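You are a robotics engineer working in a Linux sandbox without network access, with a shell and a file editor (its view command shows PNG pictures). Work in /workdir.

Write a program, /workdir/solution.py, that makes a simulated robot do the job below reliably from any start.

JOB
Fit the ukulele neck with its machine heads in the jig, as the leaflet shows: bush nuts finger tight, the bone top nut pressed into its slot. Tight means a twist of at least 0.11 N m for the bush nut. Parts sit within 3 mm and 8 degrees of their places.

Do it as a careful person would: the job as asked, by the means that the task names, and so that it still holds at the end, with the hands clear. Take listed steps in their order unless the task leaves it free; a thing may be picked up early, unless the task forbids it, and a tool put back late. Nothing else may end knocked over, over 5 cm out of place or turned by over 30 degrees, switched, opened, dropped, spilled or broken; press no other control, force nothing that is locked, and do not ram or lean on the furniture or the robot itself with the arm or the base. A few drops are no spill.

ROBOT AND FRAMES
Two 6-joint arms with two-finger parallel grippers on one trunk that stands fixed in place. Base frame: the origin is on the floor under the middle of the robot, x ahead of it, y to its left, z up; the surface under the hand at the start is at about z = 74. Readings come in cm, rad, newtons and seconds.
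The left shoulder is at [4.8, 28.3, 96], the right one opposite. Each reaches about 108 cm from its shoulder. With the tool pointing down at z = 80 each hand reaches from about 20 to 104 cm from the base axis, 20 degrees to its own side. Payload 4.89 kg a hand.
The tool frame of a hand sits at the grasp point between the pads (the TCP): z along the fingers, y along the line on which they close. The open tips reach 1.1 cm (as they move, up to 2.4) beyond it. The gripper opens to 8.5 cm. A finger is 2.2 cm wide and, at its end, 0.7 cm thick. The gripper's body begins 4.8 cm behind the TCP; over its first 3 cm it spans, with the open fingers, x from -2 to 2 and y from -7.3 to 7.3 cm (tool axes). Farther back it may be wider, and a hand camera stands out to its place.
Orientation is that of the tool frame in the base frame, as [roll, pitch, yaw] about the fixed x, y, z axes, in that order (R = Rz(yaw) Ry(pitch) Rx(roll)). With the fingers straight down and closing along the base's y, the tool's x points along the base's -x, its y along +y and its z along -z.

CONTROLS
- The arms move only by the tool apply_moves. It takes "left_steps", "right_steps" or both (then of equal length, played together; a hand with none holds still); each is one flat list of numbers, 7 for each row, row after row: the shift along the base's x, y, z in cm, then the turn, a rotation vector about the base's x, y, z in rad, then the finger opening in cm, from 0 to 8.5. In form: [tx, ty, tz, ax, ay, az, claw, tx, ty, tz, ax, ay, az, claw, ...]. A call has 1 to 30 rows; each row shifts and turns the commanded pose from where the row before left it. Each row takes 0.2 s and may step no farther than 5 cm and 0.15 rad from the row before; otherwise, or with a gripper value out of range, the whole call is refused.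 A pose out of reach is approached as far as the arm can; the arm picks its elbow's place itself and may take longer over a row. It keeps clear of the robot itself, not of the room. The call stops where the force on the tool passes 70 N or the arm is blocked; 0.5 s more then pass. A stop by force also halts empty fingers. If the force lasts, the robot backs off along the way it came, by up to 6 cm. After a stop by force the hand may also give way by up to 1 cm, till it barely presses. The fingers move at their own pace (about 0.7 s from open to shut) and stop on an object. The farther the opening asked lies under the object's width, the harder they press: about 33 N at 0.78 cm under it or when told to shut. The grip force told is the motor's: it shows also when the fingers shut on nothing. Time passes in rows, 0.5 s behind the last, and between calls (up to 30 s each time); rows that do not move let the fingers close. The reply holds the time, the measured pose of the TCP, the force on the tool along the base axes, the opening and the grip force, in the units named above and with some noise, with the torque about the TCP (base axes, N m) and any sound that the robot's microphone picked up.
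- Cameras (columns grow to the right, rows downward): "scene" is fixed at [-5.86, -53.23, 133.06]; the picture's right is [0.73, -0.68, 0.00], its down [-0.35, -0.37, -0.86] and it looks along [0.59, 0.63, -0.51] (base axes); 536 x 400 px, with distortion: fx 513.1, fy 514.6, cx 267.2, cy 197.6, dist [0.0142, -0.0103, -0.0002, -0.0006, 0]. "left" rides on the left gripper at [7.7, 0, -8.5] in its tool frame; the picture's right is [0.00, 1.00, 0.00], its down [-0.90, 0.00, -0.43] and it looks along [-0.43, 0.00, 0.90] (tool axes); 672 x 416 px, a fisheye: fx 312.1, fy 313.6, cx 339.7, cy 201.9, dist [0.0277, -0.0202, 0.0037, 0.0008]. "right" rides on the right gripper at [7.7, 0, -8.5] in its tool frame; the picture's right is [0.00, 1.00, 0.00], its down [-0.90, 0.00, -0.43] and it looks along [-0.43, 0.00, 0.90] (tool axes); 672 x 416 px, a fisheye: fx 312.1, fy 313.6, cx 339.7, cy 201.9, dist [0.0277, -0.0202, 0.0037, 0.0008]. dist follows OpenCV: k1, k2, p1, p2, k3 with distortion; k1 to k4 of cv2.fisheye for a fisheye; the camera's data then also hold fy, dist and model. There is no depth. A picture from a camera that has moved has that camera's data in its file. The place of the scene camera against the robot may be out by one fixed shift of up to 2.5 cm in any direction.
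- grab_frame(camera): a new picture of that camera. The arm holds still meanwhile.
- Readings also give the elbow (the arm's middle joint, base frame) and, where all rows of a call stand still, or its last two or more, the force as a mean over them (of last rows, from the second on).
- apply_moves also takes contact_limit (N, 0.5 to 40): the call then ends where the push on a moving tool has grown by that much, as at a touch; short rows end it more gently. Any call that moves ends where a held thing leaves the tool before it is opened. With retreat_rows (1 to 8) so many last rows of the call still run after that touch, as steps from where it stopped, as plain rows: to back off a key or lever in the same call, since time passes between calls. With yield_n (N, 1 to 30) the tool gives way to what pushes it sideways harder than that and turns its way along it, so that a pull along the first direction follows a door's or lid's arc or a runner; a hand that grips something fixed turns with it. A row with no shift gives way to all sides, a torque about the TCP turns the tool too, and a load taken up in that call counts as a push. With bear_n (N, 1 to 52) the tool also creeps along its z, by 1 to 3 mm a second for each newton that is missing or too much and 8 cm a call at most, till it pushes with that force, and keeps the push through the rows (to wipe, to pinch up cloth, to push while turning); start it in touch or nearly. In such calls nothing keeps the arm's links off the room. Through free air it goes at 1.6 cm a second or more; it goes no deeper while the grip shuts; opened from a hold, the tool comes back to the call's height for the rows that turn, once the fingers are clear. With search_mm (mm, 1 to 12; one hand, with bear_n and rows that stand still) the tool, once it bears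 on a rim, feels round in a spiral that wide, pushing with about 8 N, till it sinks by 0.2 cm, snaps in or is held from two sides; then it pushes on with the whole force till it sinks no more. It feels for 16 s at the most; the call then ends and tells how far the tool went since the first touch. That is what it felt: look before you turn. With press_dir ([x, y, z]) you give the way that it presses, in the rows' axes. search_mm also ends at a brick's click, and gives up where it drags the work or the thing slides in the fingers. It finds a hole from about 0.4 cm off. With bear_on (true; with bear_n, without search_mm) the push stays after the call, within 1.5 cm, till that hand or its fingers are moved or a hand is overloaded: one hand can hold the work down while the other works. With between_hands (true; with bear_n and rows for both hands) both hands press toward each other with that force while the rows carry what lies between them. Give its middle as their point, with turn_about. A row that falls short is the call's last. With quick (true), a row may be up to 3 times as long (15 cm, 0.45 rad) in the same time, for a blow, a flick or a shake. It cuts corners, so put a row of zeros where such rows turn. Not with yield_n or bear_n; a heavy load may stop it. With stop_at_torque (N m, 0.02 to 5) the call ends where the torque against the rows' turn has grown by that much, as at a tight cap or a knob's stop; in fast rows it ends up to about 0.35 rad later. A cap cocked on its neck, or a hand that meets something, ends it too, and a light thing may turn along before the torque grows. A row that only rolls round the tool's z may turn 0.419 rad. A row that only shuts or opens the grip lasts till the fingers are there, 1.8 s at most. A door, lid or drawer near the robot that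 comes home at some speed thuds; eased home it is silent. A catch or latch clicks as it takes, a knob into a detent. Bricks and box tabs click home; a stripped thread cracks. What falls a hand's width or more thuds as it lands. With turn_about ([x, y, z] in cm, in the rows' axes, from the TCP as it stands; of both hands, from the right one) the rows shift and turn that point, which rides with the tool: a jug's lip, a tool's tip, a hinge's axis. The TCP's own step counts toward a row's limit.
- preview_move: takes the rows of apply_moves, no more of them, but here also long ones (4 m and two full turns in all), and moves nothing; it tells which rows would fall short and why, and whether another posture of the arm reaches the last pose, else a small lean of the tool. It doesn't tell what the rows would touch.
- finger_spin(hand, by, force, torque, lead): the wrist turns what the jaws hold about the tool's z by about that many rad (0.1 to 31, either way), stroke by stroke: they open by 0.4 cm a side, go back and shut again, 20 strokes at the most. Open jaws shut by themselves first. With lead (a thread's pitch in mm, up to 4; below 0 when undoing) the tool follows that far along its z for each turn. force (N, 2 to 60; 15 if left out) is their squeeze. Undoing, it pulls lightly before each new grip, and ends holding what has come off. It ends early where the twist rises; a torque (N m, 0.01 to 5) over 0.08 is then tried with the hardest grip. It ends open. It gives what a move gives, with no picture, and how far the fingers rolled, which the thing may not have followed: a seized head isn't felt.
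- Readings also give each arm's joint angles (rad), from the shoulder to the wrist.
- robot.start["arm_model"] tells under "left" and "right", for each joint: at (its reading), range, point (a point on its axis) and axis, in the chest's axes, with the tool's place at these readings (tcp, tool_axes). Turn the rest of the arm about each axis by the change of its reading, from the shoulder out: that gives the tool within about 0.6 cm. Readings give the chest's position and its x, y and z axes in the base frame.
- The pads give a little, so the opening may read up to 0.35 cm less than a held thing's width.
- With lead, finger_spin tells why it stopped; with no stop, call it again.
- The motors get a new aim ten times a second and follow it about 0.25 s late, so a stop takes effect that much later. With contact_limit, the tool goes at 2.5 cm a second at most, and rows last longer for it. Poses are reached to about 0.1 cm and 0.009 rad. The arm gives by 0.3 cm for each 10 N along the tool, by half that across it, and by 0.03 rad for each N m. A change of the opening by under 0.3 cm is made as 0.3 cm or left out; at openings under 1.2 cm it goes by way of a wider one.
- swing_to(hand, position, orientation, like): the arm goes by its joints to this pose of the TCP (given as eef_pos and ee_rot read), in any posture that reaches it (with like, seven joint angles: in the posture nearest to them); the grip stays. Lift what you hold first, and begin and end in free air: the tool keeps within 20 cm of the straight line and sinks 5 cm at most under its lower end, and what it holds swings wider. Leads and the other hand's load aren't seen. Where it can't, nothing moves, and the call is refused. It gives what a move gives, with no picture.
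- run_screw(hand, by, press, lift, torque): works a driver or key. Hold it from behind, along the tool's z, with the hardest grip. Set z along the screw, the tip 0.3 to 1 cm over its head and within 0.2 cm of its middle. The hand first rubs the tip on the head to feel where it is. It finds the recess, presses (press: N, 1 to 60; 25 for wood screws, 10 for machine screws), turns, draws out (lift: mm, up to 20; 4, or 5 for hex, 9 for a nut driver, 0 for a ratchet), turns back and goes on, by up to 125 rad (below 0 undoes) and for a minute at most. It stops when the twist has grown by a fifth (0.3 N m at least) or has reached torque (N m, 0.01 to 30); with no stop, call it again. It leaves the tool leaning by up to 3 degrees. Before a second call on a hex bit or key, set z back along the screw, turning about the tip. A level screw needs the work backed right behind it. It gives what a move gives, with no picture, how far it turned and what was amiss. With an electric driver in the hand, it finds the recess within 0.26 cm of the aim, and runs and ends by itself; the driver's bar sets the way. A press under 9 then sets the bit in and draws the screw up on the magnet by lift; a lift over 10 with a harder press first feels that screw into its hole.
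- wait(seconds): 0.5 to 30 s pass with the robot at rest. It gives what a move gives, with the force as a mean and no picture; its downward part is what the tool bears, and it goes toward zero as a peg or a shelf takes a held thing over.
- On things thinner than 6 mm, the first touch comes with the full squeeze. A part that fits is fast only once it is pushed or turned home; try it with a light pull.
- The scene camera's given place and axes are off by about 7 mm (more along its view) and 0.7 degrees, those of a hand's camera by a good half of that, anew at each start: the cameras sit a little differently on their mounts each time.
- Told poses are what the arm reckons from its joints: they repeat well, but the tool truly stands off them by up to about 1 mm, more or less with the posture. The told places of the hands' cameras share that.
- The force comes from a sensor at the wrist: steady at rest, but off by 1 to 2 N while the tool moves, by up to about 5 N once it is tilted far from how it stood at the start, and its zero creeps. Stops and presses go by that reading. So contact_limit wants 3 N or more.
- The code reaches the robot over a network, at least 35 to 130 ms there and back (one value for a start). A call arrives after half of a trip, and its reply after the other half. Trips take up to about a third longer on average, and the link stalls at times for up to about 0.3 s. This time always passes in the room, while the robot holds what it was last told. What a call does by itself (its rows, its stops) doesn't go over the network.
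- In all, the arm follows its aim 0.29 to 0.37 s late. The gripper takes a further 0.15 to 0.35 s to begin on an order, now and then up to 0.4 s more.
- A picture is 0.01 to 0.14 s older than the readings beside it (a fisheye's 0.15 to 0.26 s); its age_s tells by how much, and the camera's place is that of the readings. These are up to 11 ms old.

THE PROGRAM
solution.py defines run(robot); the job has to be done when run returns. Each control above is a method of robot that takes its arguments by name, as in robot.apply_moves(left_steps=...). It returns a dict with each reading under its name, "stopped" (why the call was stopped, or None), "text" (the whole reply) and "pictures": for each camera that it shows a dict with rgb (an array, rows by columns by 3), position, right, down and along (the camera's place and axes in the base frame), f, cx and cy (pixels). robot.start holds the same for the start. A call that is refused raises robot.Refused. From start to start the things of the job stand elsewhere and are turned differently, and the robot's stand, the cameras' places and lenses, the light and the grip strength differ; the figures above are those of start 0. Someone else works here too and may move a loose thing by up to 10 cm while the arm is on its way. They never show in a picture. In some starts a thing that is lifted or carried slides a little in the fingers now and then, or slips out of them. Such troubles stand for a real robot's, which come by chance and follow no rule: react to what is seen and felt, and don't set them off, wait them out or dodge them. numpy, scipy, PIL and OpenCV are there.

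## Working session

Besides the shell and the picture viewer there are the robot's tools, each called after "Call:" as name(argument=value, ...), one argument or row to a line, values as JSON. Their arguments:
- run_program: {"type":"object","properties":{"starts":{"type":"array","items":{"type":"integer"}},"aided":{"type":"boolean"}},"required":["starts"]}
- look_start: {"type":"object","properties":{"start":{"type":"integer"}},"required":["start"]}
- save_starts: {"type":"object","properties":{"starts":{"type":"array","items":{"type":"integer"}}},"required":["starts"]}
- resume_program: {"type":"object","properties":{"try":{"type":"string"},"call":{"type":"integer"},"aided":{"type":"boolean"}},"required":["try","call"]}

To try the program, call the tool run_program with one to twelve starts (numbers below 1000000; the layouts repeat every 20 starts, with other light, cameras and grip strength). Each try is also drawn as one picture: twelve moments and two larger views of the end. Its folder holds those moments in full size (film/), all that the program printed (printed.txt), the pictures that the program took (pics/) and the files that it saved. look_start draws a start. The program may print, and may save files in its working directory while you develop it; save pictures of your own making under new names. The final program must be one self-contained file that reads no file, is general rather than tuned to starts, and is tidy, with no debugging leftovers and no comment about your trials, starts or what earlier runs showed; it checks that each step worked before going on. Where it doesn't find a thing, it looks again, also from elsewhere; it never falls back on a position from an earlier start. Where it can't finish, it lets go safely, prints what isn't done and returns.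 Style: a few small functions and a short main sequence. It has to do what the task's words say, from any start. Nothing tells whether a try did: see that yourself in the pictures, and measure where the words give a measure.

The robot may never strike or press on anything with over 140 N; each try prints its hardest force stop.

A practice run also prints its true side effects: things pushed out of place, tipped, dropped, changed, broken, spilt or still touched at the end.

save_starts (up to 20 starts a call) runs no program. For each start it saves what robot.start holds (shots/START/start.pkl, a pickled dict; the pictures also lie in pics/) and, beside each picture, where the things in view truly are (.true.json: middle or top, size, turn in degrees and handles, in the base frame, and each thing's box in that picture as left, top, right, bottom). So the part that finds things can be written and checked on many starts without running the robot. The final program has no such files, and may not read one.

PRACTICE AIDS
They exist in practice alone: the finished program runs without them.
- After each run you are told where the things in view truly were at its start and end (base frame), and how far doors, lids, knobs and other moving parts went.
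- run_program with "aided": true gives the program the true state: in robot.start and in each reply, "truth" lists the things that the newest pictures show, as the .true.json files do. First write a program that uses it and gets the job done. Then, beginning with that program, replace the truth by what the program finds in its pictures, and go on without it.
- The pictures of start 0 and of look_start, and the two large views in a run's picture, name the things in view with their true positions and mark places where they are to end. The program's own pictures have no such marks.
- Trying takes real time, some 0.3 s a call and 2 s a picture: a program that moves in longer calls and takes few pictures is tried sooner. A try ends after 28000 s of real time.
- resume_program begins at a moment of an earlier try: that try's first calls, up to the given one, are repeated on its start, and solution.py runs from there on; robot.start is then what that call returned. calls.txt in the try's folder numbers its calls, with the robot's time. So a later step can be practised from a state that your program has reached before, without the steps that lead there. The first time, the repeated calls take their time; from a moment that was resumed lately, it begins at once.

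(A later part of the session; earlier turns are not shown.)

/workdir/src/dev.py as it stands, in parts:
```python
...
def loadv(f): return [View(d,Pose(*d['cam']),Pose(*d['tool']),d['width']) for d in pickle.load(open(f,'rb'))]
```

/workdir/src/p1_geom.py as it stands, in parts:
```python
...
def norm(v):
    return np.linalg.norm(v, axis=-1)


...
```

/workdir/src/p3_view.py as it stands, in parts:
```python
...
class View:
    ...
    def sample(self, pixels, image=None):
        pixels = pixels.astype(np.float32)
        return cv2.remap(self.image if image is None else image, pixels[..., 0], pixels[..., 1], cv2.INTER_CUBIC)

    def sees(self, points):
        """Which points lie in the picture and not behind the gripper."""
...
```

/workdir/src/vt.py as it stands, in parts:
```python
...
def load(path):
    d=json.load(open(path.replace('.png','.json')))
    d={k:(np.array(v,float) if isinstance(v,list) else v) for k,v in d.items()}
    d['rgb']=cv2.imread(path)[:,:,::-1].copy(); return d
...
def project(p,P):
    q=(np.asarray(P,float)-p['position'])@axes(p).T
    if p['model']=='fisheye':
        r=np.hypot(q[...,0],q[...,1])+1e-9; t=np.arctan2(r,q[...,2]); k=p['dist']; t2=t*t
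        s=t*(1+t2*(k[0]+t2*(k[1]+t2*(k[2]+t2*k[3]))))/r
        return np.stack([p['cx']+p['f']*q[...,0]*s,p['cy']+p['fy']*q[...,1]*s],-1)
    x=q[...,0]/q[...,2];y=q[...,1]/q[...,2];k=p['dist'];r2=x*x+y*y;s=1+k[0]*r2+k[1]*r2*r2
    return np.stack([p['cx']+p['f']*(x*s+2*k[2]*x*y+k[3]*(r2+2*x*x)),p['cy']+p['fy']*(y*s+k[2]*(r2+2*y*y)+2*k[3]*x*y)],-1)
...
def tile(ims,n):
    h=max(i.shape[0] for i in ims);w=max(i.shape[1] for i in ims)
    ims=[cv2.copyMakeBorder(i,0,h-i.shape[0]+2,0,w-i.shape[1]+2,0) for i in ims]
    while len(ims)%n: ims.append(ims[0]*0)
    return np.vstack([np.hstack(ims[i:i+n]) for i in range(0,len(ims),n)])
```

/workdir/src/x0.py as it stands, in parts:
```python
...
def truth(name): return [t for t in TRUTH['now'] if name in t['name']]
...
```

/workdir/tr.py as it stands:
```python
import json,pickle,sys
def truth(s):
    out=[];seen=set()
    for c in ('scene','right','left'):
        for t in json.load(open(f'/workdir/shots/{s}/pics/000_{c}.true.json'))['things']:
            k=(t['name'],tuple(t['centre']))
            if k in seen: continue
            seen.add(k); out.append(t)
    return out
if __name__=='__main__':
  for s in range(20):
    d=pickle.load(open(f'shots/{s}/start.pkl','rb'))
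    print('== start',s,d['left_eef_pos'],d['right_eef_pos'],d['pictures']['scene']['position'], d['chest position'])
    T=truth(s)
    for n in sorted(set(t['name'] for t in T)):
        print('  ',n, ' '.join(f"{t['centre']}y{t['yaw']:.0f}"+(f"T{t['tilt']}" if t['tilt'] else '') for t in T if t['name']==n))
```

Call:
run_program(
  starts=[20,21,22,23,24,25,26,27,28,29],
  aided=true,
)

```text
start 20: the program ran to its end; ended at 50 s after 44 calls; force stops 0; side effects: none; picture: runs/025_start20/film.png
truly, at the start (base frame, cm): ukulele neck middle [41.0, -5.2, 76.7], turned -90.0 degrees; machine head middle [60.1, 23.1, 76.3], turned 54.0 degrees; bush washer middle [53.3, -7.5, 75.7], turned -90.0 degrees; machine head middle [52.2, 16.7, 76.3], turned -58.0 degrees; bush washer middle [53.3, -11.7, 75.7], turned -90.0 degrees; machine head middle [50.1, 26.0, 76.3], turned 55.0 degrees; bush washer middle [53.3, -15.9, 75.7], turned -90.0 degrees; machine head middle [49.7, 0.7, 76.3], turned -60.0 degrees; bush washer middle [53.3, -20.1, 75.7], turned -90.0 degrees; bush nut middle [34.4, -1.8, 74.4], turned -151.0 degrees; bush nut middle [35.4, 2.8, 74.4], turned -4.0 degrees; bush nut middle [48.7, 11.0, 74.4], turned -80.0 degrees; bush nut middle [52.0, -4.2, 74.9], turned -76.0 degrees; bone top nut middle [57.0, -30.0, 74.5], turned -153.0 degrees; address label middle [58.8, 34.0, 81.5], turned -90.0 degrees; back plate middle [62.0, -48.0, 74.8], turned -90.0 degrees
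truly, at the end (base frame, cm): ukulele neck middle [41.0, -5.2, 76.7], turned -90.0 degrees; machine head middle [60.1, 23.1, 76.3], turned 54.0 degrees; bush washer middle [53.3, -7.5, 75.7], turned -90.0 degrees; machine head middle [52.2, 16.7, 76.3], turned -58.0 degrees; bush washer middle [53.3, -11.7, 75.7], turned -90.0 degrees; machine head middle [50.1, 26.0, 76.3], turned 55.0 degrees; bush washer middle [53.3, -15.9, 75.7], turned -90.0 degrees; machine head middle [49.7, 0.7, 76.3], turned -60.0 degrees; bush washer middle [53.3, -20.1, 75.7], turned -90.0 degrees; bush nut middle [34.4, -1.8, 74.4], turned -151.0 degrees; bush nut middle [35.4, 2.8, 74.4], turned -4.0 degrees; bush nut middle [48.7, 11.0, 74.4], turned -80.0 degrees; bush nut middle [52.0, -4.2, 74.9], turned -76.0 degrees; bone top nut middle [57.0, -30.0, 74.5], turned -153.0 degrees; blue mailer right outer wall middle [48.2, 50.3, 74.1], turned to -0.0 degrees (shut 90.0, open 0.0); new board middle [52.5, -50.0, 75.2], turned -90.0 degrees
truly, parts that move: blue mailer right inner wall turns from 90 (shut) to 0 (open) degrees: -0 at the start, -0 to -0 on the way, -0 at the end; blue mailer right outer wall turns from 90 (shut) to 0 (open) degrees: -0 at the start, -0 to -0 on the way, -0 at the end
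0.8721898514999983
0.881542827037037

start 21: the program ran to its end; ended at 50 s after 44 calls; force stops 0; side effects: none; picture: runs/025_start21/film.png
truly, at the start (base frame, cm): ukulele neck middle [54.3, -13.5, 76.7], turned -7.0 degrees; machine head middle [47.8, 8.9, 76.3], turned 26.0 degrees; bush washer middle [53.3, -7.5, 75.7], turned -90.0 degrees; machine head middle [39.4, 17.8, 76.3], turned 38.0 degrees; bush washer middle [53.3, -11.7, 75.8], turned -90.0 degrees; machine head middle [62.7, 23.8, 76.3], turned -55.0 degrees; bush washer middle [53.2, -16.2, 75.7], turned -93.0 degrees; machine head middle [49.0, 18.5, 76.3], turned 30.0 degrees; bush washer middle [53.3, -20.1, 75.7], turned -90.0 degrees; bush nut middle [46.9, -0.3, 74.4], turned 164.0 degrees; bush nut middle [52.9, -30.9, 74.4], turned -162.0 degrees; bush nut middle [53.6, -1.3, 74.4], turned -118.0 degrees; bush nut middle [54.2, -24.2, 75.2], turned 1.0 degrees; bone top nut middle [41.2, -27.8, 74.5], turned 59.0 degrees; address label middle [58.8, 34.0, 81.5], turned -90.0 degrees; label feeder middle [63.1, 34.0, 77.7], turned -90.0 degrees
truly, at the end (base frame, cm): ukulele neck middle [54.3, -13.5, 76.7], turned -7.0 degrees; machine head middle [47.8, 8.9, 76.3], turned 26.0 degrees; bush washer middle [53.3, -7.5, 75.7], turned -90.0 degrees; machine head middle [39.4, 17.8, 76.3], turned 38.0 degrees; machine head middle [62.7, 23.8, 76.3], turned -55.0 degrees; bush washer middle [53.2, -16.2, 75.7], turned -93.0 degrees; machine head middle [49.0, 18.5, 76.3], turned 30.0 degrees; bush washer middle [53.3, -20.1, 75.7], turned -90.0 degrees; bush nut middle [46.9, -0.3, 74.4], turned 164.0 degrees; bush nut middle [52.9, -30.9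, 74.4], turned -162.0 degrees; bush nut middle [53.6, -1.3, 74.4], turned -118.0 degrees; bush nut middle [54.2, -24.2, 75.2], turned 1.0 degrees; bone top nut middle [41.2, -27.8, 74.5], turned 59.0 degrees; new board middle [52.5, -50.0, 75.2], turned -90.0 degrees; blue mailer right outer wall middle [48.2, 50.3, 74.1], turned to -0.0 degrees (shut 90.0, open 0.0); blue mailer right wall top middle [48.2, 47.0, 74.1], turned to -0.0 degrees (shut 90.0, open 0.0)
truly, parts that move: blue mailer right inner wall turns from 90 (shut) to 0 (open) degrees: -0 at the start, -0 to -0 on the way, -0 at the end; blue mailer right lid wing turns from 90 (shut) to 0 (open) degrees: 0 at the start, 0 to 0 on the way, 0 at the end; blue mailer right outer wall turns from 90 (shut) to 0 (open) degrees: -0 at the start, -0 to -0 on the way, -0 at the end; blue mailer right wall top turns from 90 (shut) to 0 (open) degrees: -0 at the start, -0 to -0 on the way, -0 at the end
0.8806538987338645
0.8566920420257627

start 22: the program ran to its end; ended at 50 s after 44 calls; force stops 0; side effects: none; picture: runs/025_start22/film.png
truly, at the start (base frame, cm): ukulele neck middle [39.1, -2.4, 76.7], turned -86.0 degrees; machine head middle [50.0, 27.2, 76.3], turned 11.0 degrees; bush washer middle [53.3, -2.5, 75.7], turned -90.0 degrees; machine head middle [56.2, 25.4, 76.3], turned 176.0 degrees; bush washer middle [53.3, -6.7, 75.7], turned -90.0 degrees; machine head middle [49.4, 11.5, 76.3], turned 96.0 degrees; bush washer middle [53.3, -10.9, 75.7], turned -90.0 degrees; machine head middle [53.5, 5.9, 76.3], turned -102.0 degrees; bush washer middle [53.3, -15.1, 75.7], turned -90.0 degrees; bush nut middle [52.8, 34.9, 74.4], turned 62.0 degrees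; bush nut middle [53.7, -20.4, 75.2], turned -16.0 degrees; bush nut middle [57.1, -6.3, 74.4], turned -19.0 degrees; bush nut middle [49.4, -23.8, 74.8], turned -179.0 degrees; bone top nut middle [43.9, -25.5, 74.5], turned -86.0 degrees; address label middle [58.8, 39.0, 81.5], turned -90.0 degrees; label feeder middle [63.1, 39.0, 77.7], turned -90.0 degrees
truly, at the end (base frame, cm): ukulele neck middle [39.1, -2.4, 76.7], turned -86.0 degrees; machine head middle [50.0, 27.2, 76.3], turned 11.0 degrees; bush washer middle [53.3, -2.5, 75.7], turned -90.0 degrees; machine head middle [56.2, 25.4, 76.3], turned 176.0 degrees; bush washer middle [53.3, -6.7, 75.7], turned -90.0 degrees; machine head middle [49.4, 11.5, 76.3], turned 96.0 degrees; bush washer middle [53.3, -10.9, 75.7], turned -90.0 degrees; machine head middle [53.5, 5.9, 76.3], turned -102.0 degrees; bush washer middle [53.3, -15.1, 75.7], turned -90.0 degrees; bush nut middle [52.8, 34.9, 74.4], turned 62.0 degrees; bush nut middle [53.7, -20.4, 75.2], turned -16.0 degrees; bush nut middle [57.1, -6.3, 74.4], turned -19.0 degrees; bush nut middle [49.4, -23.8, 74.8], turned -179.0 degrees; bone top nut middle [43.9, -25.5, 74.5], turned -86.0 degrees; address label middle [58.8, 39.0, 81.5], turned -90.0 degrees; blue mailer right inner wall middle [48.2, 48.9, 74.1], turned to -0.0 degrees (shut 90.0, open 0.0)
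truly, parts that move: blue mailer right inner wall turns from 90 (shut) to 0 (open) degrees: -0 at the start, -0 to -0 on the way, -0 at the end
0.8187901057282337
0.882486944961706

start 23: the program ran to its end; ended at 54 s after 44 calls; force stops 0; side effects: none; picture: runs/025_start23/film.png
truly, at the start (base frame, cm): ukulele neck middle [45.9, 1.3, 76.7], turned -90.0 degrees; machine head middle [52.1, 26.8, 76.3], turned -169.0 degrees; bush washer middle [58.3, -2.5, 75.7], turned -90.0 degrees; machine head middle [62.1, 22.5, 76.3], turned -161.0 degrees; bush washer middle [58.3, -6.7, 75.7], turned -90.0 degrees; machine head middle [53.5, 6.2, 76.3], turned -163.0 degrees; bush washer middle [58.3, -10.9, 75.7], turned -90.0 degrees; machine head middle [60.4, 8.8, 76.3], turned 138.0 degrees; bush washer middle [58.3, -15.1, 75.7], turned -90.0 degrees; bush nut middle [52.0, -10.7, 74.8], turned -85.0 degrees; bush nut middle [62.4, -23.5, 74.4], turned -167.0 degrees; bush nut middle [61.7, 2.4, 74.4], turned -44.0 degrees; bush nut middle [50.1, -24.3, 74.4], turned 161.0 degrees; bone top nut middle [40.0, 3.1, 74.5], turned 12.0 degrees; new board middle [57.5, -45.0, 75.2], turned -90.0 degrees; back plate middle [67.0, -43.0, 74.8], turned -90.0 degrees
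truly, at the end (base frame, cm): ukulele neck middle [45.9, 1.3, 76.7], turned -90.0 degrees; machine head middle [52.1, 26.8, 76.3], turned -169.0 degrees; bush washer middle [58.3, -2.5, 75.7], turned -90.0 degrees; machine head middle [62.1, 22.5, 76.3], turned -161.0 degrees; bush washer middle [58.3, -6.7, 75.7], turned -90.0 degrees; machine head middle [53.5, 6.2, 76.3], turned -163.0 degrees; bush washer middle [58.3, -10.9, 75.7], turned -90.0 degrees; machine head middle [60.4, 8.8, 76.3], turned 138.0 degrees; bush washer middle [58.3, -15.1, 75.7], turned -90.0 degrees; bush nut middle [52.0, -10.7, 74.8], turned -85.0 degrees; bush nut middle [62.4, -23.5, 74.4], turned -167.0 degrees; bush nut middle [61.7, 2.4, 74.4], turned -44.0 degrees; bush nut middle [50.1, -24.3, 74.4], turned 161.0 degrees; bone top nut middle [40.0, 3.1, 74.5], turned 12.0 degrees; blue mailer right front ear middle [45.3, 56.3, 74.1], turned to -0.0 degrees (shut 90.0, open 0.0); blue mailer right wall top middle [53.2, 52.0, 74.1], turned to -0.0 degrees (shut 90.0, open 0.0)
truly, parts that move: blue mailer right inner wall turns from 90 (shut) to 0 (open) degrees: -0 at the start, -0 to -0 on the way, -0 at the end; blue mailer right front ear turns from 90 (shut) to 0 (open) degrees: -0 at the start, -0 to -0 on the way, -0 at the end; blue mailer right wall top turns from 90 (shut) to 0 (open) degrees: -0 at the start, -0 to -0 on the way, -0 at the end
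0.8197228520708301
0.8810077548176444

start 24: the program ran to its end; ended at 51 s after 44 calls; force stops 0; side effects: none; picture: runs/025_start24/film.png
truly, at the start (base frame, cm): ukulele neck middle [51.0, 4.8, 76.7], turned -90.0 degrees; machine head middle [64.6, 28.7, 76.3], turned -73.0 degrees; bush washer middle [61.6, 4.5, 75.7], turned -88.0 degrees; machine head middle [59.6, 22.6, 76.3], turned 63.0 degrees; bush washer middle [61.8, 0.3, 75.7], turned -88.0 degrees; machine head middle [48.3, 30.4, 76.3], turned 51.0 degrees; bush washer middle [61.9, -3.9, 75.7], turned -88.0 degrees; machine head middle [55.6, 33.8, 76.3], turned -45.0 degrees; bush washer middle [62.1, -8.1, 75.7], turned -88.0 degrees; bush nut middle [44.5, 2.8, 74.4], turned -85.0 degrees; bush nut middle [62.3, 10.1, 74.4], turned -7.0 degrees; bush nut middle [60.4, 17.6, 74.4], turned 71.0 degrees; bush nut middle [59.6, -19.7, 74.4], turned -177.0 degrees; bone top nut middle [67.0, -22.0, 74.6], turned 151.0 degrees; address label middle [68.8, 44.0, 81.5], turned -90.0 degrees; label feeder middle [73.1, 44.0, 77.7], turned -90.0 degrees
truly, at the end (base frame, cm): ukulele neck middle [51.0, 4.8, 76.7], turned -90.0 degrees; machine head middle [64.6, 28.7, 76.3], turned -73.0 degrees; bush washer middle [61.6, 4.5, 75.7], turned -88.0 degrees; machine head middle [59.6, 22.6, 76.3], turned 63.0 degrees; bush washer middle [61.8, 0.3, 75.7], turned -88.0 degrees; machine head middle [48.3, 30.4, 76.3], turned 51.0 degrees; bush washer middle [61.9, -3.9, 75.7], turned -88.0 degrees; machine head middle [55.6, 33.8, 76.3], turned -45.0 degrees; bush washer middle [62.1, -8.1, 75.7], turned -88.0 degrees; bush nut middle [44.5, 2.8, 74.4],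 turned -85.0 degrees; bush nut middle [62.3, 10.1, 74.4], turned -7.0 degrees; bush nut middle [60.4, 17.6, 74.4], turned 71.0 degrees; bush nut middle [59.6, -19.7, 74.4], turned -177.0 degrees; bone top nut middle [67.0, -22.0, 74.6], turned 151.0 degrees; blue mailer right front ear middle [50.3, 61.3, 74.1], turned to -0.0 degrees (shut 90.0, open 0.0); blue mailer right inner wall middle [58.2, 53.9, 74.1], turned to -0.0 degrees (shut 90.0, open 0.0)
truly, parts that move: blue mailer right inner wall turns from 90 (shut) to 0 (open) degrees: -0 at the start, -0 to -0 on the way, -0 at the end; blue mailer right front ear turns from 90 (shut) to 0 (open) degrees: -0 at the start, -0 to -0 on the way, -0 at the end
0.8905541194753774
0.8699774414259124

start 25: the program ran to its end; ended at 51 s after 44 calls; force stops 0; side effects: none; picture: runs/025_start25/film.png
truly, at the start (base frame, cm): ukulele neck middle [45.8, 0.5, 76.7], turned -90.0 degrees; machine head middle [49.3, 29.5, 76.3], turned -15.0 degrees; bush washer middle [58.1, -2.0, 75.7], turned -91.0 degrees; machine head middle [55.5, 21.6, 76.3], turned -94.0 degrees; bush washer middle [58.0, -6.2, 75.7], turned -91.0 degrees; machine head middle [55.1, 13.0, 76.3], turned -89.0 degrees; bush washer middle [58.0, -10.4, 75.7], turned -91.0 degrees; machine head middle [57.7, 5.5, 76.3], turned -73.0 degrees; bush washer middle [57.9, -14.6, 75.7], turned -91.0 degrees; bush nut middle [52.0, 4.2, 74.4], turned -36.0 degrees; bush nut middle [61.2, 15.5, 74.4], turned -149.0 degrees; bush nut middle [61.8, 0.3, 74.4], turned 82.0 degrees; bush nut middle [39.3, 8.1, 74.4], turned 141.0 degrees; bone top nut middle [62.9, -12.5, 74.5], turned 175.0 degrees; address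 label middle [63.8, 39.0, 81.5], turned -90.0 degrees; label feeder middle [68.1, 39.0, 77.7], turned -90.0 degrees
truly, at the end (base frame, cm): ukulele neck middle [45.8, 0.5, 76.7], turned -90.0 degrees; machine head middle [49.3, 29.5, 76.3], turned -15.0 degrees; bush washer middle [58.1, -2.0, 75.7], turned -91.0 degrees; machine head middle [55.5, 21.6, 76.3], turned -94.0 degrees; bush washer middle [58.0, -6.2, 75.7], turned -91.0 degrees; machine head middle [55.1, 13.0, 76.3], turned -89.0 degrees; bush washer middle [58.0, -10.4, 75.7], turned -91.0 degrees; machine head middle [57.7, 5.5, 76.3], turned -73.0 degrees; bush washer middle [57.9, -14.6, 75.7], turned -91.0 degrees; bush nut middle [52.0, 4.2, 74.4], turned -36.0 degrees; bush nut middle [61.2, 15.5, 74.4], turned -149.0 degrees; bush nut middle [61.8, 0.3, 74.4], turned 82.0 degrees; bush nut middle [39.3, 8.1, 74.4], turned 141.0 degrees; bone top nut middle [62.9, -12.5, 74.5], turned 175.0 degrees; blue mailer right front ear middle [45.3, 56.3, 74.1], turned to -0.0 degrees (shut 90.0, open 0.0); blue mailer right inner wall middle [53.2, 48.9, 74.1], turned to -0.0 degrees (shut 90.0, open 0.0)
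truly, parts that move: blue mailer right inner wall turns from 90 (shut) to 0 (open) degrees: -0 at the start, -0 to -0 on the way, -0 at the end; blue mailer right front ear turns from 90 (shut) to 0 (open) degrees: -0 at the start, -0 to -0 on the way, -0 at the end; blue mailer right wall top turns from 90 (shut) to 0 (open) degrees: -0 at the start, -0 to -0 on the way, -0 at the end
0.8213055584293392
0.8604928927428913

start 26: the program ran to its end; ended at 51 s after 44 calls; force stops 0; side effects: none; picture: runs/025_start26/film.png
truly, at the start (base frame, cm): ukulele neck middle [51.5, 6.7, 76.7], turned 93.0 degrees; machine head middle [61.7, 14.0, 76.3], turned -171.0 degrees; bush washer middle [63.3, -7.5, 75.7], turned -90.0 degrees; machine head middle [62.4, 25.3, 76.3], turned -164.0 degrees; bush washer middle [63.3, -11.7, 75.7], turned -90.0 degrees; machine head middle [62.5, 4.8, 76.3], turned 94.0 degrees; bush washer middle [63.3, -15.9, 75.7], turned -90.0 degrees; machine head middle [60.9, 0.1, 76.3], turned -93.0 degrees; bush washer middle [63.3, -20.1, 75.7], turned -90.0 degrees; bush nut middle [45.1, -20.4, 74.4], turned 162.0 degrees; bush nut middle [70.1, -29.2, 74.4], turned -19.0 degrees; bush nut middle [59.8, -29.8, 74.4], turned 32.0 degrees; bush nut middle [63.5, -3.9, 74.4], turned 49.0 degrees; bone top nut middle [56.3, -18.6, 74.5], turned -172.0 degrees; address label middle [68.8, 34.0, 81.5], turned -90.0 degrees; label feeder middle [73.1, 34.0, 77.7], turned -90.0 degrees
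truly, at the end (base frame, cm): ukulele neck middle [51.5, 6.7, 76.7], turned 93.0 degrees; machine head middle [61.7, 14.0, 76.3], turned -171.0 degrees; bush washer middle [63.3, -7.5, 75.7], turned -90.0 degrees; machine head middle [62.4, 25.3, 76.3], turned -164.0 degrees; bush washer middle [63.3, -11.7, 75.7], turned -90.0 degrees; machine head middle [62.5, 4.8, 76.3], turned 94.0 degrees; bush washer middle [63.3, -15.9, 75.7], turned -90.0 degrees; machine head middle [60.9, 0.1, 76.3], turned -93.0 degrees; bush washer middle [63.3, -20.1, 75.7], turned -90.0 degrees; bush nut middle [45.1, -20.4, 74.4], turned 162.0 degrees; bush nut middle [70.1, -29.2, 74.4], turned -19.0 degrees; bush nut middle [59.8, -29.8, 74.4], turned 32.0 degrees; bush nut middle [63.5, -3.9, 74.4], turned 49.0 degrees; bone top nut middle [56.3, -18.6, 74.5], turned -172.0 degrees; blue mailer right front ear middle [50.3, 51.3, 74.1], turned to -0.0 degrees (shut 90.0, open 0.0); blue mailer front wall middle [50.2, 61.5, 74.1], turned to 0.0 degrees (shut 90.0, open 0.0)
truly, parts that move: blue mailer right front ear turns from 90 (shut) to 0 (open) degrees: -0 at the start, -0 to -0 on the way, -0 at the end; blue mailer right inner wall turns from 90 (shut) to 0 (open) degrees: -0 at the start, -0 to -0 on the way, -0 at the end; blue mailer front wall turns from 90 (shut) to 0 (open) degrees: 0 at the start, 0 to 0 on the way, 0 at the end
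0.8555537243893496
0.8305189210641761

start 27: the program ran to its end; ended at 52 s after 44 calls; force stops 0; side effects: none; picture: runs/025_start27/film.png
truly, at the start (base frame, cm): ukulele neck middle [46.0, -5.2, 76.7], turned -90.0 degrees; machine head middle [69.3, 22.4, 76.3], turned -103.0 degrees; bush washer middle [58.3, -7.5, 75.7], turned -90.0 degrees; machine head middle [50.4, 19.9, 76.3], turned -139.0 degrees; bush washer middle [58.3, -11.7, 75.7], turned -90.0 degrees; machine head middle [53.9, 0.9, 76.3], turned -17.0 degrees; bush washer middle [58.3, -15.9, 75.7], turned -90.0 degrees; machine head middle [60.1, 6.7, 76.3], turned 179.0 degrees; bush washer middle [58.3, -20.1, 75.7], turned -90.0 degrees; bush nut middle [58.8, 0.9, 74.4], turned 20.0 degrees; bush nut middle [64.9, -29.9, 74.4], turned -67.0 degrees; bush nut middle [62.0, -10.5, 74.4], turned 74.0 degrees; bush nut middle [59.7, -2.8, 74.4], turned 167.0 degrees; bone top nut middle [52.6, -16.0, 75.3], turned 76.0 degrees; back plate middle [67.0, -48.0, 74.8], turned -90.0 degrees; fittings board middle [56.5, -16.5, 74.8], turned -90.0 degrees
truly, at the end (base frame, cm): ukulele neck middle [46.0, -5.2, 76.7], turned -90.0 degrees; machine head middle [69.3, 22.4, 76.3], turned -103.0 degrees; bush washer middle [58.3, -7.5, 75.7], turned -90.0 degrees; machine head middle [50.4, 19.9, 76.3], turned -139.0 degrees; bush washer middle [58.3, -11.7, 75.7], turned -90.0 degrees; machine head middle [53.9, 0.9, 76.3], turned -17.0 degrees; bush washer middle [58.3, -15.9, 75.7], turned -90.0 degrees; machine head middle [60.1, 6.7, 76.3], turned 179.0 degrees; bush washer middle [58.3, -20.1, 75.7], turned -90.0 degrees; bush nut middle [58.8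, 0.9, 74.4], turned 20.0 degrees; bush nut middle [64.9, -29.9, 74.4], turned -67.0 degrees; bush nut middle [62.0, -10.5, 74.4], turned 74.0 degrees; bush nut middle [59.7, -2.8, 74.4], turned 167.0 degrees; bone top nut middle [52.6, -16.0, 75.3], turned 76.0 degrees; blue mailer right front ear middle [45.3, 51.3, 74.1], turned to -0.0 degrees (shut 90.0, open 0.0); blue mailer right outer wall middle [53.2, 50.3, 74.1], turned to -0.0 degrees (shut 90.0, open 0.0)
truly, parts that move: blue mailer right inner wall turns from 90 (shut) to 0 (open) degrees: -0 at the start, -0 to -0 on the way, -0 at the end; blue mailer right wall top turns from 90 (shut) to 0 (open) degrees: -0 at the start, -0 to -0 on the way, -0 at the end; blue mailer right front ear turns from 90 (shut) to 0 (open) degrees: -0 at the start, -0 to -0 on the way, -0 at the end; blue mailer right outer wall turns from 90 (shut) to 0 (open) degrees: -0 at the start, -0 to -0 on the way, -0 at the end
0.8856120451175682
0.884595902138852

start 28: the program ran to its end; ended at 50 s after 44 calls; force stops 0; side effects: none; picture: runs/025_start28/film.png
truly, at the start (base frame, cm): ukulele neck middle [47.3, -8.1, 76.7], turned -89.0 degrees; machine head middle [60.9, 17.7, 76.3], turned -89.0 degrees; bush washer middle [58.3, -12.5, 75.7], turned -90.0 degrees; machine head middle [55.9, 26.4, 76.3], turned 71.0 degrees; bush washer middle [58.3, -16.7, 75.7], turned -90.0 degrees; machine head middle [58.5, 10.3, 76.3], turned -85.0 degrees; bush washer middle [58.3, -20.9, 75.7], turned -90.0 degrees; machine head middle [59.2, 1.1, 76.3], turned 66.0 degrees; bush washer middle [58.3, -25.1, 75.7], turned -90.0 degrees; bush nut middle [48.8, -33.8, 74.4], turned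 0.0 degrees; bush nut middle [64.1, -35.7, 74.4], turned -82.0 degrees; bush nut middle [40.8, -7.7, 74.4], turned -30.0 degrees; bush nut middle [55.9, -6.3, 74.4], turned -22.0 degrees; bone top nut middle [52.5, -34.6, 74.5], turned 14.0 degrees; address label middle [63.8, 29.0, 81.5], turned -90.0 degrees; fittings board middle [56.5, -21.5, 74.8], turned -90.0 degrees
truly, at the end (base frame, cm): ukulele neck middle [47.3, -8.1, 76.7], turned -89.0 degrees; machine head middle [60.9, 17.7, 76.3], turned -89.0 degrees; bush washer middle [58.3, -12.5, 75.7], turned -90.0 degrees; machine head middle [55.9, 26.4, 76.3], turned 71.0 degrees; bush washer middle [58.3, -16.7, 75.7], turned -90.0 degrees; machine head middle [58.5, 10.3, 76.3], turned -85.0 degrees; bush washer middle [58.3, -20.9, 75.7], turned -90.0 degrees; machine head middle [59.2, 1.1, 76.3], turned 66.0 degrees; bush washer middle [58.3, -25.1, 75.7], turned -90.0 degrees; bush nut middle [48.8, -33.8, 74.4], turned 0.0 degrees; bush nut middle [64.1, -35.7, 74.4], turned -82.0 degrees; bush nut middle [40.8, -7.7, 74.4], turned -30.0 degrees; bush nut middle [55.9, -6.3, 74.4], turned -22.0 degrees; bone top nut middle [52.5, -34.6, 74.5], turned 14.0 degrees; blue mailer right front ear middle [45.3, 46.3, 74.1], turned to -0.0 degrees (shut 90.0, open 0.0); blue mailer front wall middle [45.2, 56.5, 74.1], turned to 0.0 degrees (shut 90.0, open 0.0)
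truly, parts that move: blue mailer right front ear turns from 90 (shut) to 0 (open) degrees: -0 at the start, -0 to -0 on the way, -0 at the end; blue mailer right wall top turns from 90 (shut) to 0 (open) degrees: -0 at the start, -0 to -0 on the way, -0 at the end; blue mailer right inner wall turns from 90 (shut) to 0 (open) degrees: -0 at the start, -0 to -0 on the way, -0 at the end; blue mailer right lid wing turns from 90 (shut) to 0 (open) degrees: 0 at the start, 0 to 0 on the way, 0 at the end; blue mailer front wall turns from 90 (shut) to 0 (open) degrees: 0 at the start, 0 to 0 on the way, 0 at the end
0.8757693533939129
0.791503629813915

start 29: the program ran to its end; ended at 51 s after 44 calls; force stops 0; side effects: none; picture: runs/025_start29/film.png
truly, at the start (base frame, cm): ukulele neck middle [44.4, 4.8, 76.7], turned -86.0 degrees; machine head middle [63.4, 31.3, 76.3], turned -96.0 degrees; bush washer middle [58.3, 2.5, 75.7], turned -90.0 degrees; machine head middle [53.6, 16.0, 76.3], turned -125.0 degrees; bush washer middle [58.3, -1.7, 75.7], turned -90.0 degrees; machine head middle [52.6, 30.4, 76.3], turned 166.0 degrees; bush washer middle [58.3, -5.9, 75.7], turned -90.0 degrees; machine head middle [56.7, 9.7, 76.3], turned -94.0 degrees; bush washer middle [58.3, -10.1, 75.7], turned -90.0 degrees; bush nut middle [61.8, 1.5, 74.4], turned -52.0 degrees; bush nut middle [59.9, 18.1, 74.4], turned -145.0 degrees; bush nut middle [52.2, -17.0, 74.9], turned -77.0 degrees; bush nut middle [62.1, -13.5, 74.4], turned -39.0 degrees; bone top nut middle [53.1, -13.9, 75.3], turned -95.0 degrees; address label middle [63.8, 44.0, 81.5], turned -90.0 degrees; label feeder middle [68.1, 44.0, 77.7], turned -90.0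 degrees
truly, at the end (base frame, cm): ukulele neck middle [44.4, 4.8, 76.7], turned -86.0 degrees; machine head middle [63.4, 31.3, 76.3], turned -96.0 degrees; bush washer middle [58.3, 2.5, 75.7], turned -90.0 degrees; machine head middle [53.6, 16.0, 76.3], turned -125.0 degrees; bush washer middle [58.3, -1.7, 75.7], turned -90.0 degrees; machine head middle [52.6, 30.4, 76.3], turned 166.0 degrees; bush washer middle [58.3, -5.9, 75.7], turned -90.0 degrees; machine head middle [56.7, 9.7, 76.3], turned -94.0 degrees; bush washer middle [58.3, -10.1, 75.7], turned -90.0 degrees; bush nut middle [61.8, 1.5, 74.4], turned -52.0 degrees; bush nut middle [59.9, 18.1, 74.4], turned -145.0 degrees; bush nut middle [52.2, -17.0, 74.9], turned -77.0 degrees; bush nut middle [62.1, -13.5, 74.4], turned -39.0 degrees; bone top nut middle [53.1, -13.9, 75.3], turned -95.0 degrees; phaser pedal middle [60.0, -56.0, 78.3], turned -90.0 degrees; address label middle [63.8, 44.0, 81.5], turned -90.0 degrees
truly, parts that move: blue mailer right inner wall turns from 90 (shut) to 0 (open) degrees: -0 at the start, -0 to -0 on the way, -0 at the end
0.8903567190514335
0.8645135123363488
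```

```bash
cd /workdir
cat >> src/dev.py <<'EOF'
def survey(s):
    d=glob.glob(f'/workdir/runs/02[56]_start{20+s}')[0];return loadv(d+'/survey.pkl'),pickle.load(open(d+'/truth.pkl','rb'))[0]
EOF
cat > /tmp/a.py <<'EOF'
import sys;sys.path.insert(0,'/workdir/src')
exec(open('/workdir/src/dev.py').read())
V,T=survey(2)
cv2.imwrite('/workdir/v/a.png',tile([cv2.resize(v.rgb[:,:,::-1].astype(np.uint8),None,fx=.78,fy=.78,interpolation=cv2.INTER_AREA) for v in V],3))
EOF
python3 /tmp/a.py
```

```text
(no output)
```

View /workdir/v/a.png

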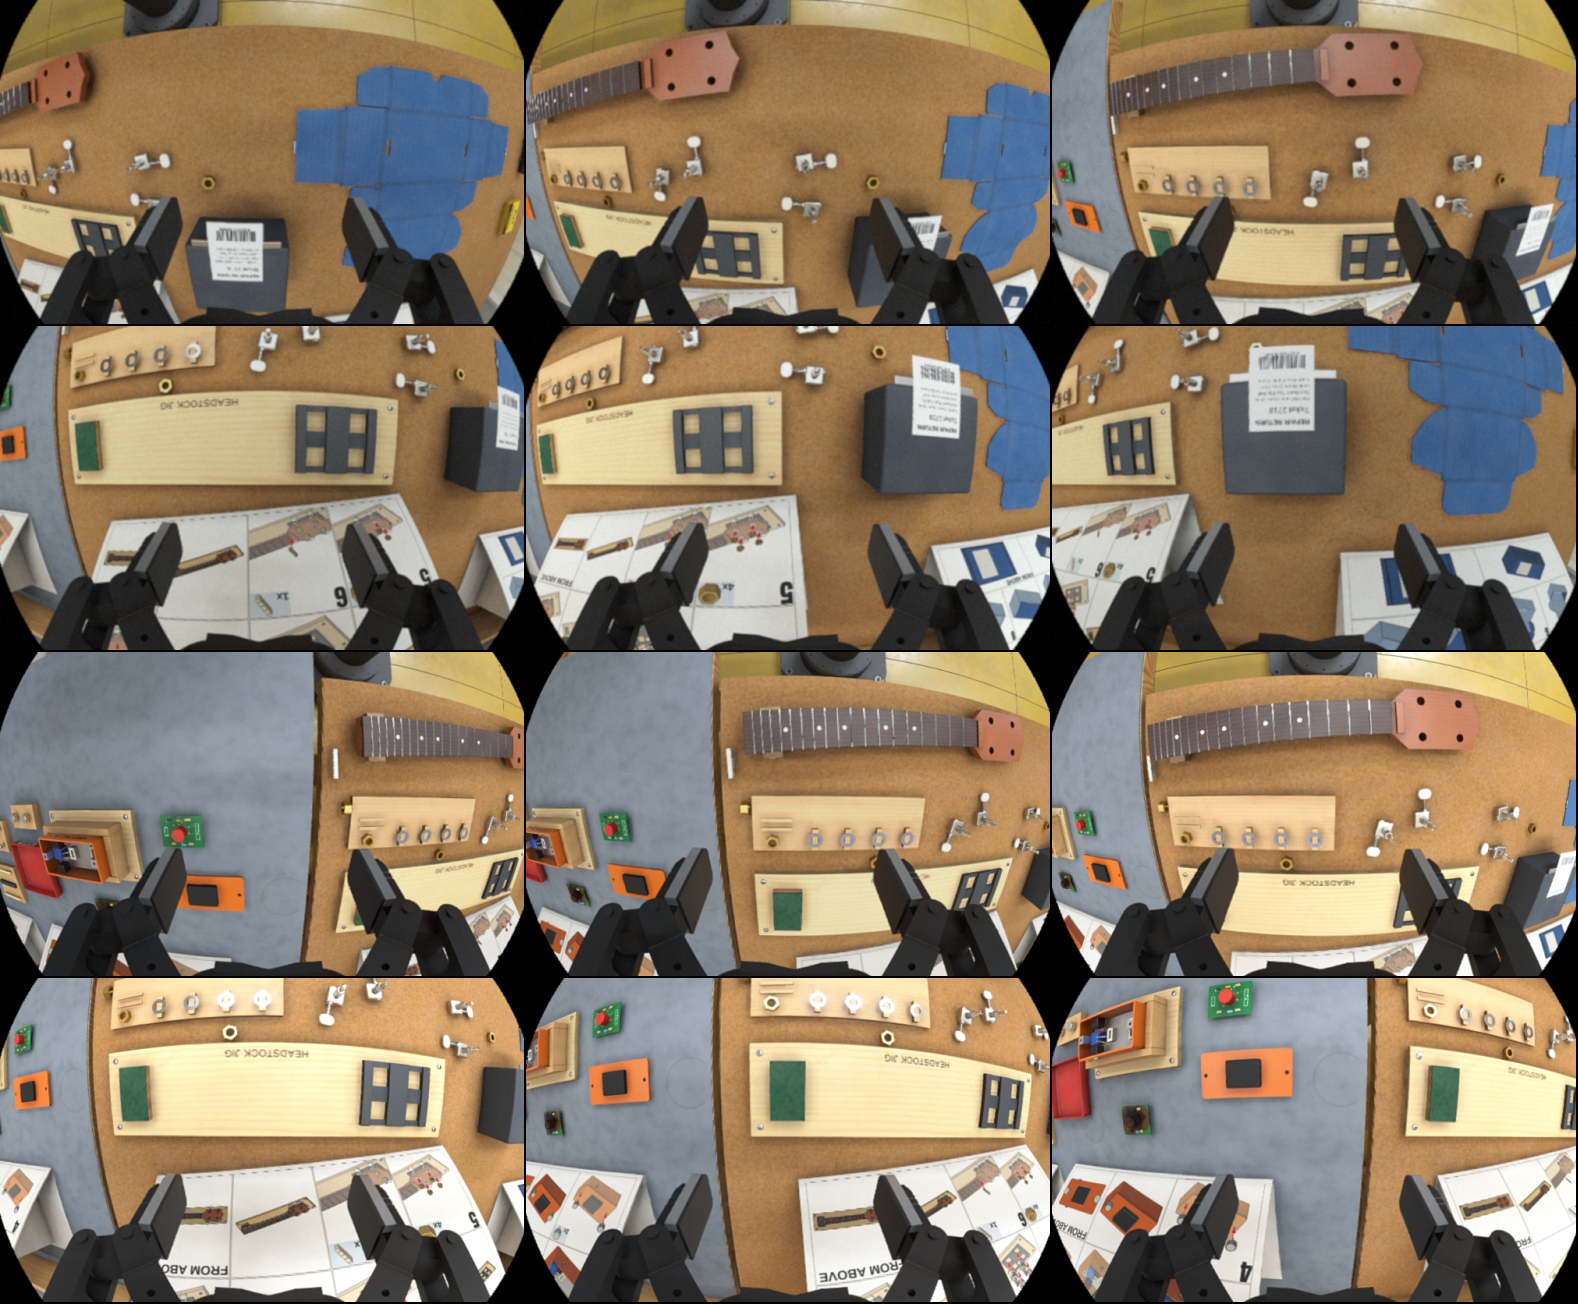

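```bash
cd /workdir; cat > /tmp/a.py <<'EOF'
import sys;sys.path.insert(0,'/workdir/src')
exec(open('/workdir/src/dev.py').read())
def tint(v):
    l=np.log(cv2.GaussianBlur(v.rgb.astype(np.float32),(0,0),.8)+4);c=np.dstack([l[...,0]-l[...,1],l[...,1]-l[...,2],l[...,1]])
    s=c[::4,::4].reshape(-1,3);s=s[s[:,2]>3.8];m=np.array([.33,.55,0])
    for r in(2,2,1.5,1,1,1): m=np.median(s[norm((s-m)[:,:2]/(.04,.08))<r],0)
    return c-m,m
rows=[]
for s in range(10):
    V,T=survey(s);C=[tint(v) for v in V];M=np.array([c[1] for c in C]);print(s,M[:6].min(0),M[:6].max(0),M[6:].min(0),M[6:].max(0))
    if s in(2,8):
        xs=np.arange(26,86,.12);ys=np.arange(50,-42,-.12);P=np.stack([*np.meshgrid(xs[::-1],ys,indexing='ij'),np.full((len(xs),len(ys)),74.8)],-1)
        A=[]
        for v,(c,m) in zip(V,C):
            ok=v.sees(P.reshape(-1,3)).reshape(P.shape[:2])&(norm(P-v.camera.p)<46);a=v.sample(v.project(P),c.astype(np.float32));a[~ok]=np.nan;A.append(a)
        A=np.array(A);med=np.nan_to_num(np.nanmedian(A,0))
        rows+=[cv2.applyColorMap(np.clip(128+med[...,i]*k,0,255).astype(np.uint8),cv2.COLORMAP_TURBO) for i,k in((0,320),(1,200))]
cv2.imwrite('/workdir/v/a.png',tile(rows,2))
EOF
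python3 /tmp/a.py 2>&1 | grep -v -i warn
```

```text
  A=np.array(A);med=np.nan_to_num(np.nanmedian(A,0))
0 [0.287 0.437 4.711] [0.291 0.441 4.773] [0.341 0.488 4.561] [0.349 0.494 4.695]
1 [0.341 0.484 4.62 ] [0.344 0.489 4.718] [0.345 0.505 4.575] [0.348 0.509 4.646]
2 [0.268 0.437 4.72 ] [0.275 0.443 4.807] [0.272 0.416 4.879] [0.281 0.43  5.012]
3 [0.312 0.433 4.698] [0.325 0.437 4.876] [0.314 0.449 4.539] [0.33  0.464 4.726]
4 [0.384 0.526 4.729] [0.396 0.534 4.844] [0.372 0.539 4.84 ] [0.377 0.545 4.99 ]
5 [0.268 0.408 4.525] [0.274 0.414 4.659] [0.271 0.433 4.632] [0.28  0.44  4.681]
6 [0.315 0.43  4.514] [0.322 0.437 4.655] [0.266 0.419 4.551] [0.275 0.423 4.666]
7 [0.277 0.477 4.729] [0.292 0.484 4.944] [0.298 0.478 4.774] [0.313 0.487 4.944]
8 [0.33  0.497 4.519] [0.337 0.505 4.692] [0.356 0.51  4.599] [0.365 0.519 4.714]
9 [0.358 0.49  4.644] [0.364 0.499 4.825] [0.301 0.455 4.486] [0.313 0.468 4.603]
```

View /workdir/v/a.png

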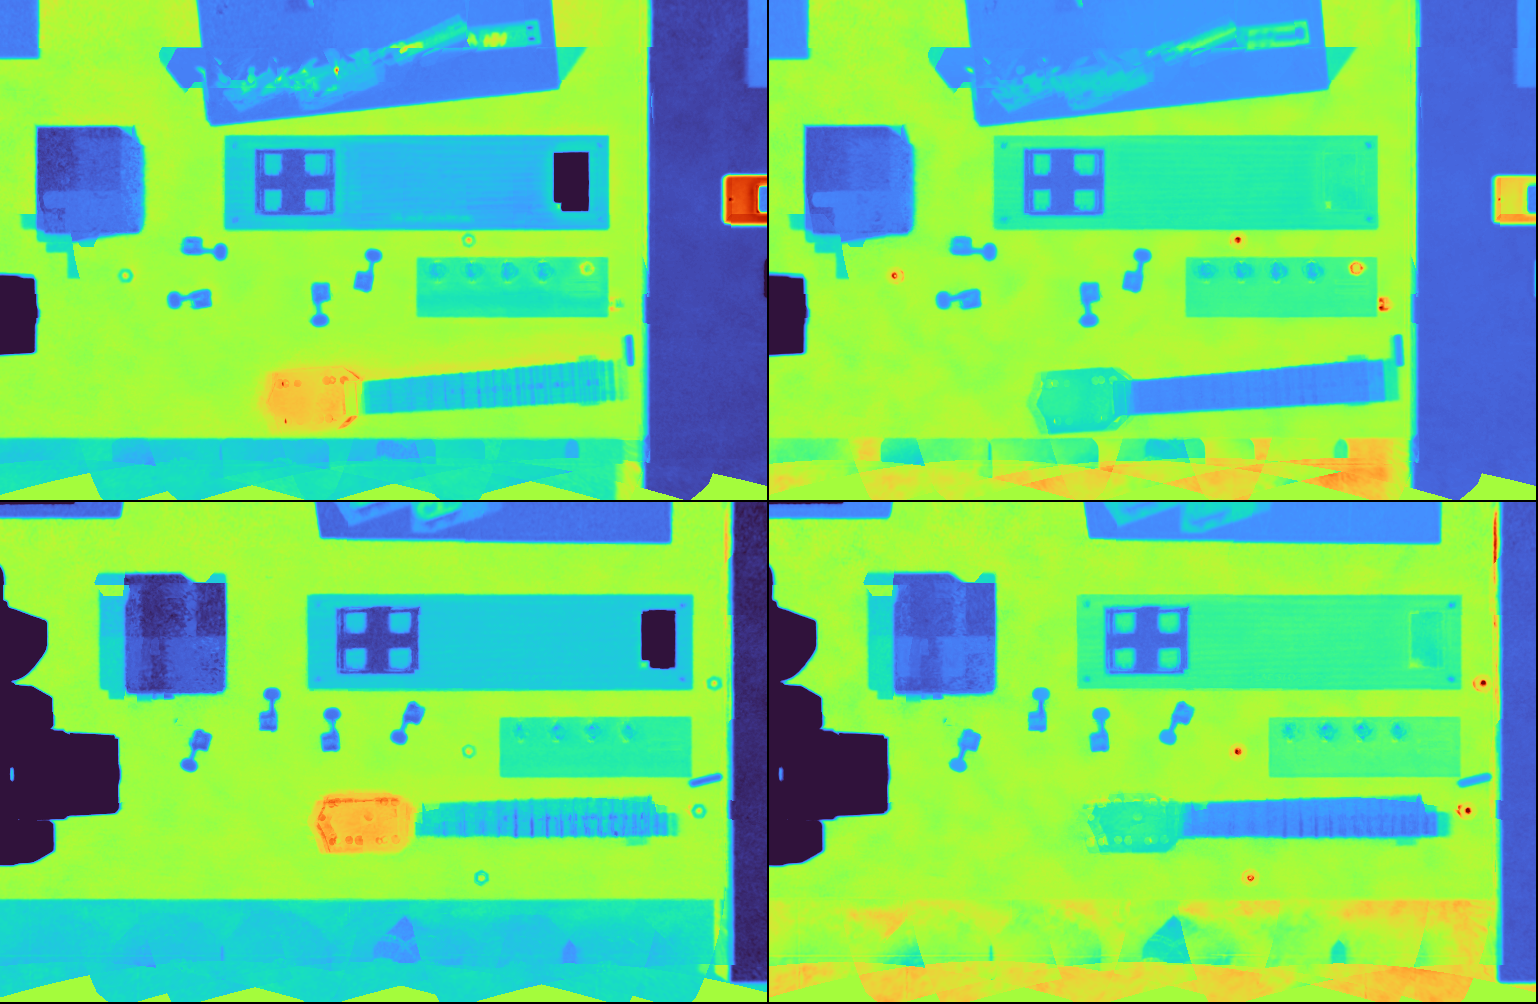

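```bash
cd /workdir; cat > /tmp/a.py <<'EOF'
import sys;sys.path.insert(0,'/workdir')
from tr import *
import numpy as np
for s in range(20):
    T=truth(s);f=[t for t in T if t['name']=='label feeder' or t['name']=='address label']
    L=[t for t in T if 'leaflet' in t['name']]
    off={'label feeder':(.9,-24.4),'address label':(5.2,-24.4)}
    j=np.array(f[0]['centre'][:2])+off[f[0]['name']] if f else None
    print(s,j,[(np.round(np.array(t['centre'][:2])-(j if j is not None else 0),1).tolist(),t['centre'][2],t.get('size'),t['yaw'],t['tilt']) for t in L])
print(sorted(set(t['name'] for s in range(20) for t in truth(s))))
EOF
python3 /tmp/a.py | cut -c1-900
```

```text
0 [64.   9.6] []
1 [64.   9.6] []
2 [64.  14.6] []
3 [69.  14.6] []
4 [74.  19.6] []
5 [69.  14.6] []
6 [74.   9.6] []
7 [69.   9.6] []
8 None []
9 [69.  19.6] []
10 [64.   9.6] []
11 [64.   4.6] []
12 [69.  19.6] []
13 None []
14 [74.  14.6] []
15 [74.  24.6] []
16 None []
17 [64.  14.6] []
18 [74.  14.6] []
19 [69.   9.6] []
['address label', 'back plate', 'bone top nut', 'bush nut', 'bush washer', 'fittings board', 'label feeder', 'machine head', 'new board', 'ukulele neck']
```

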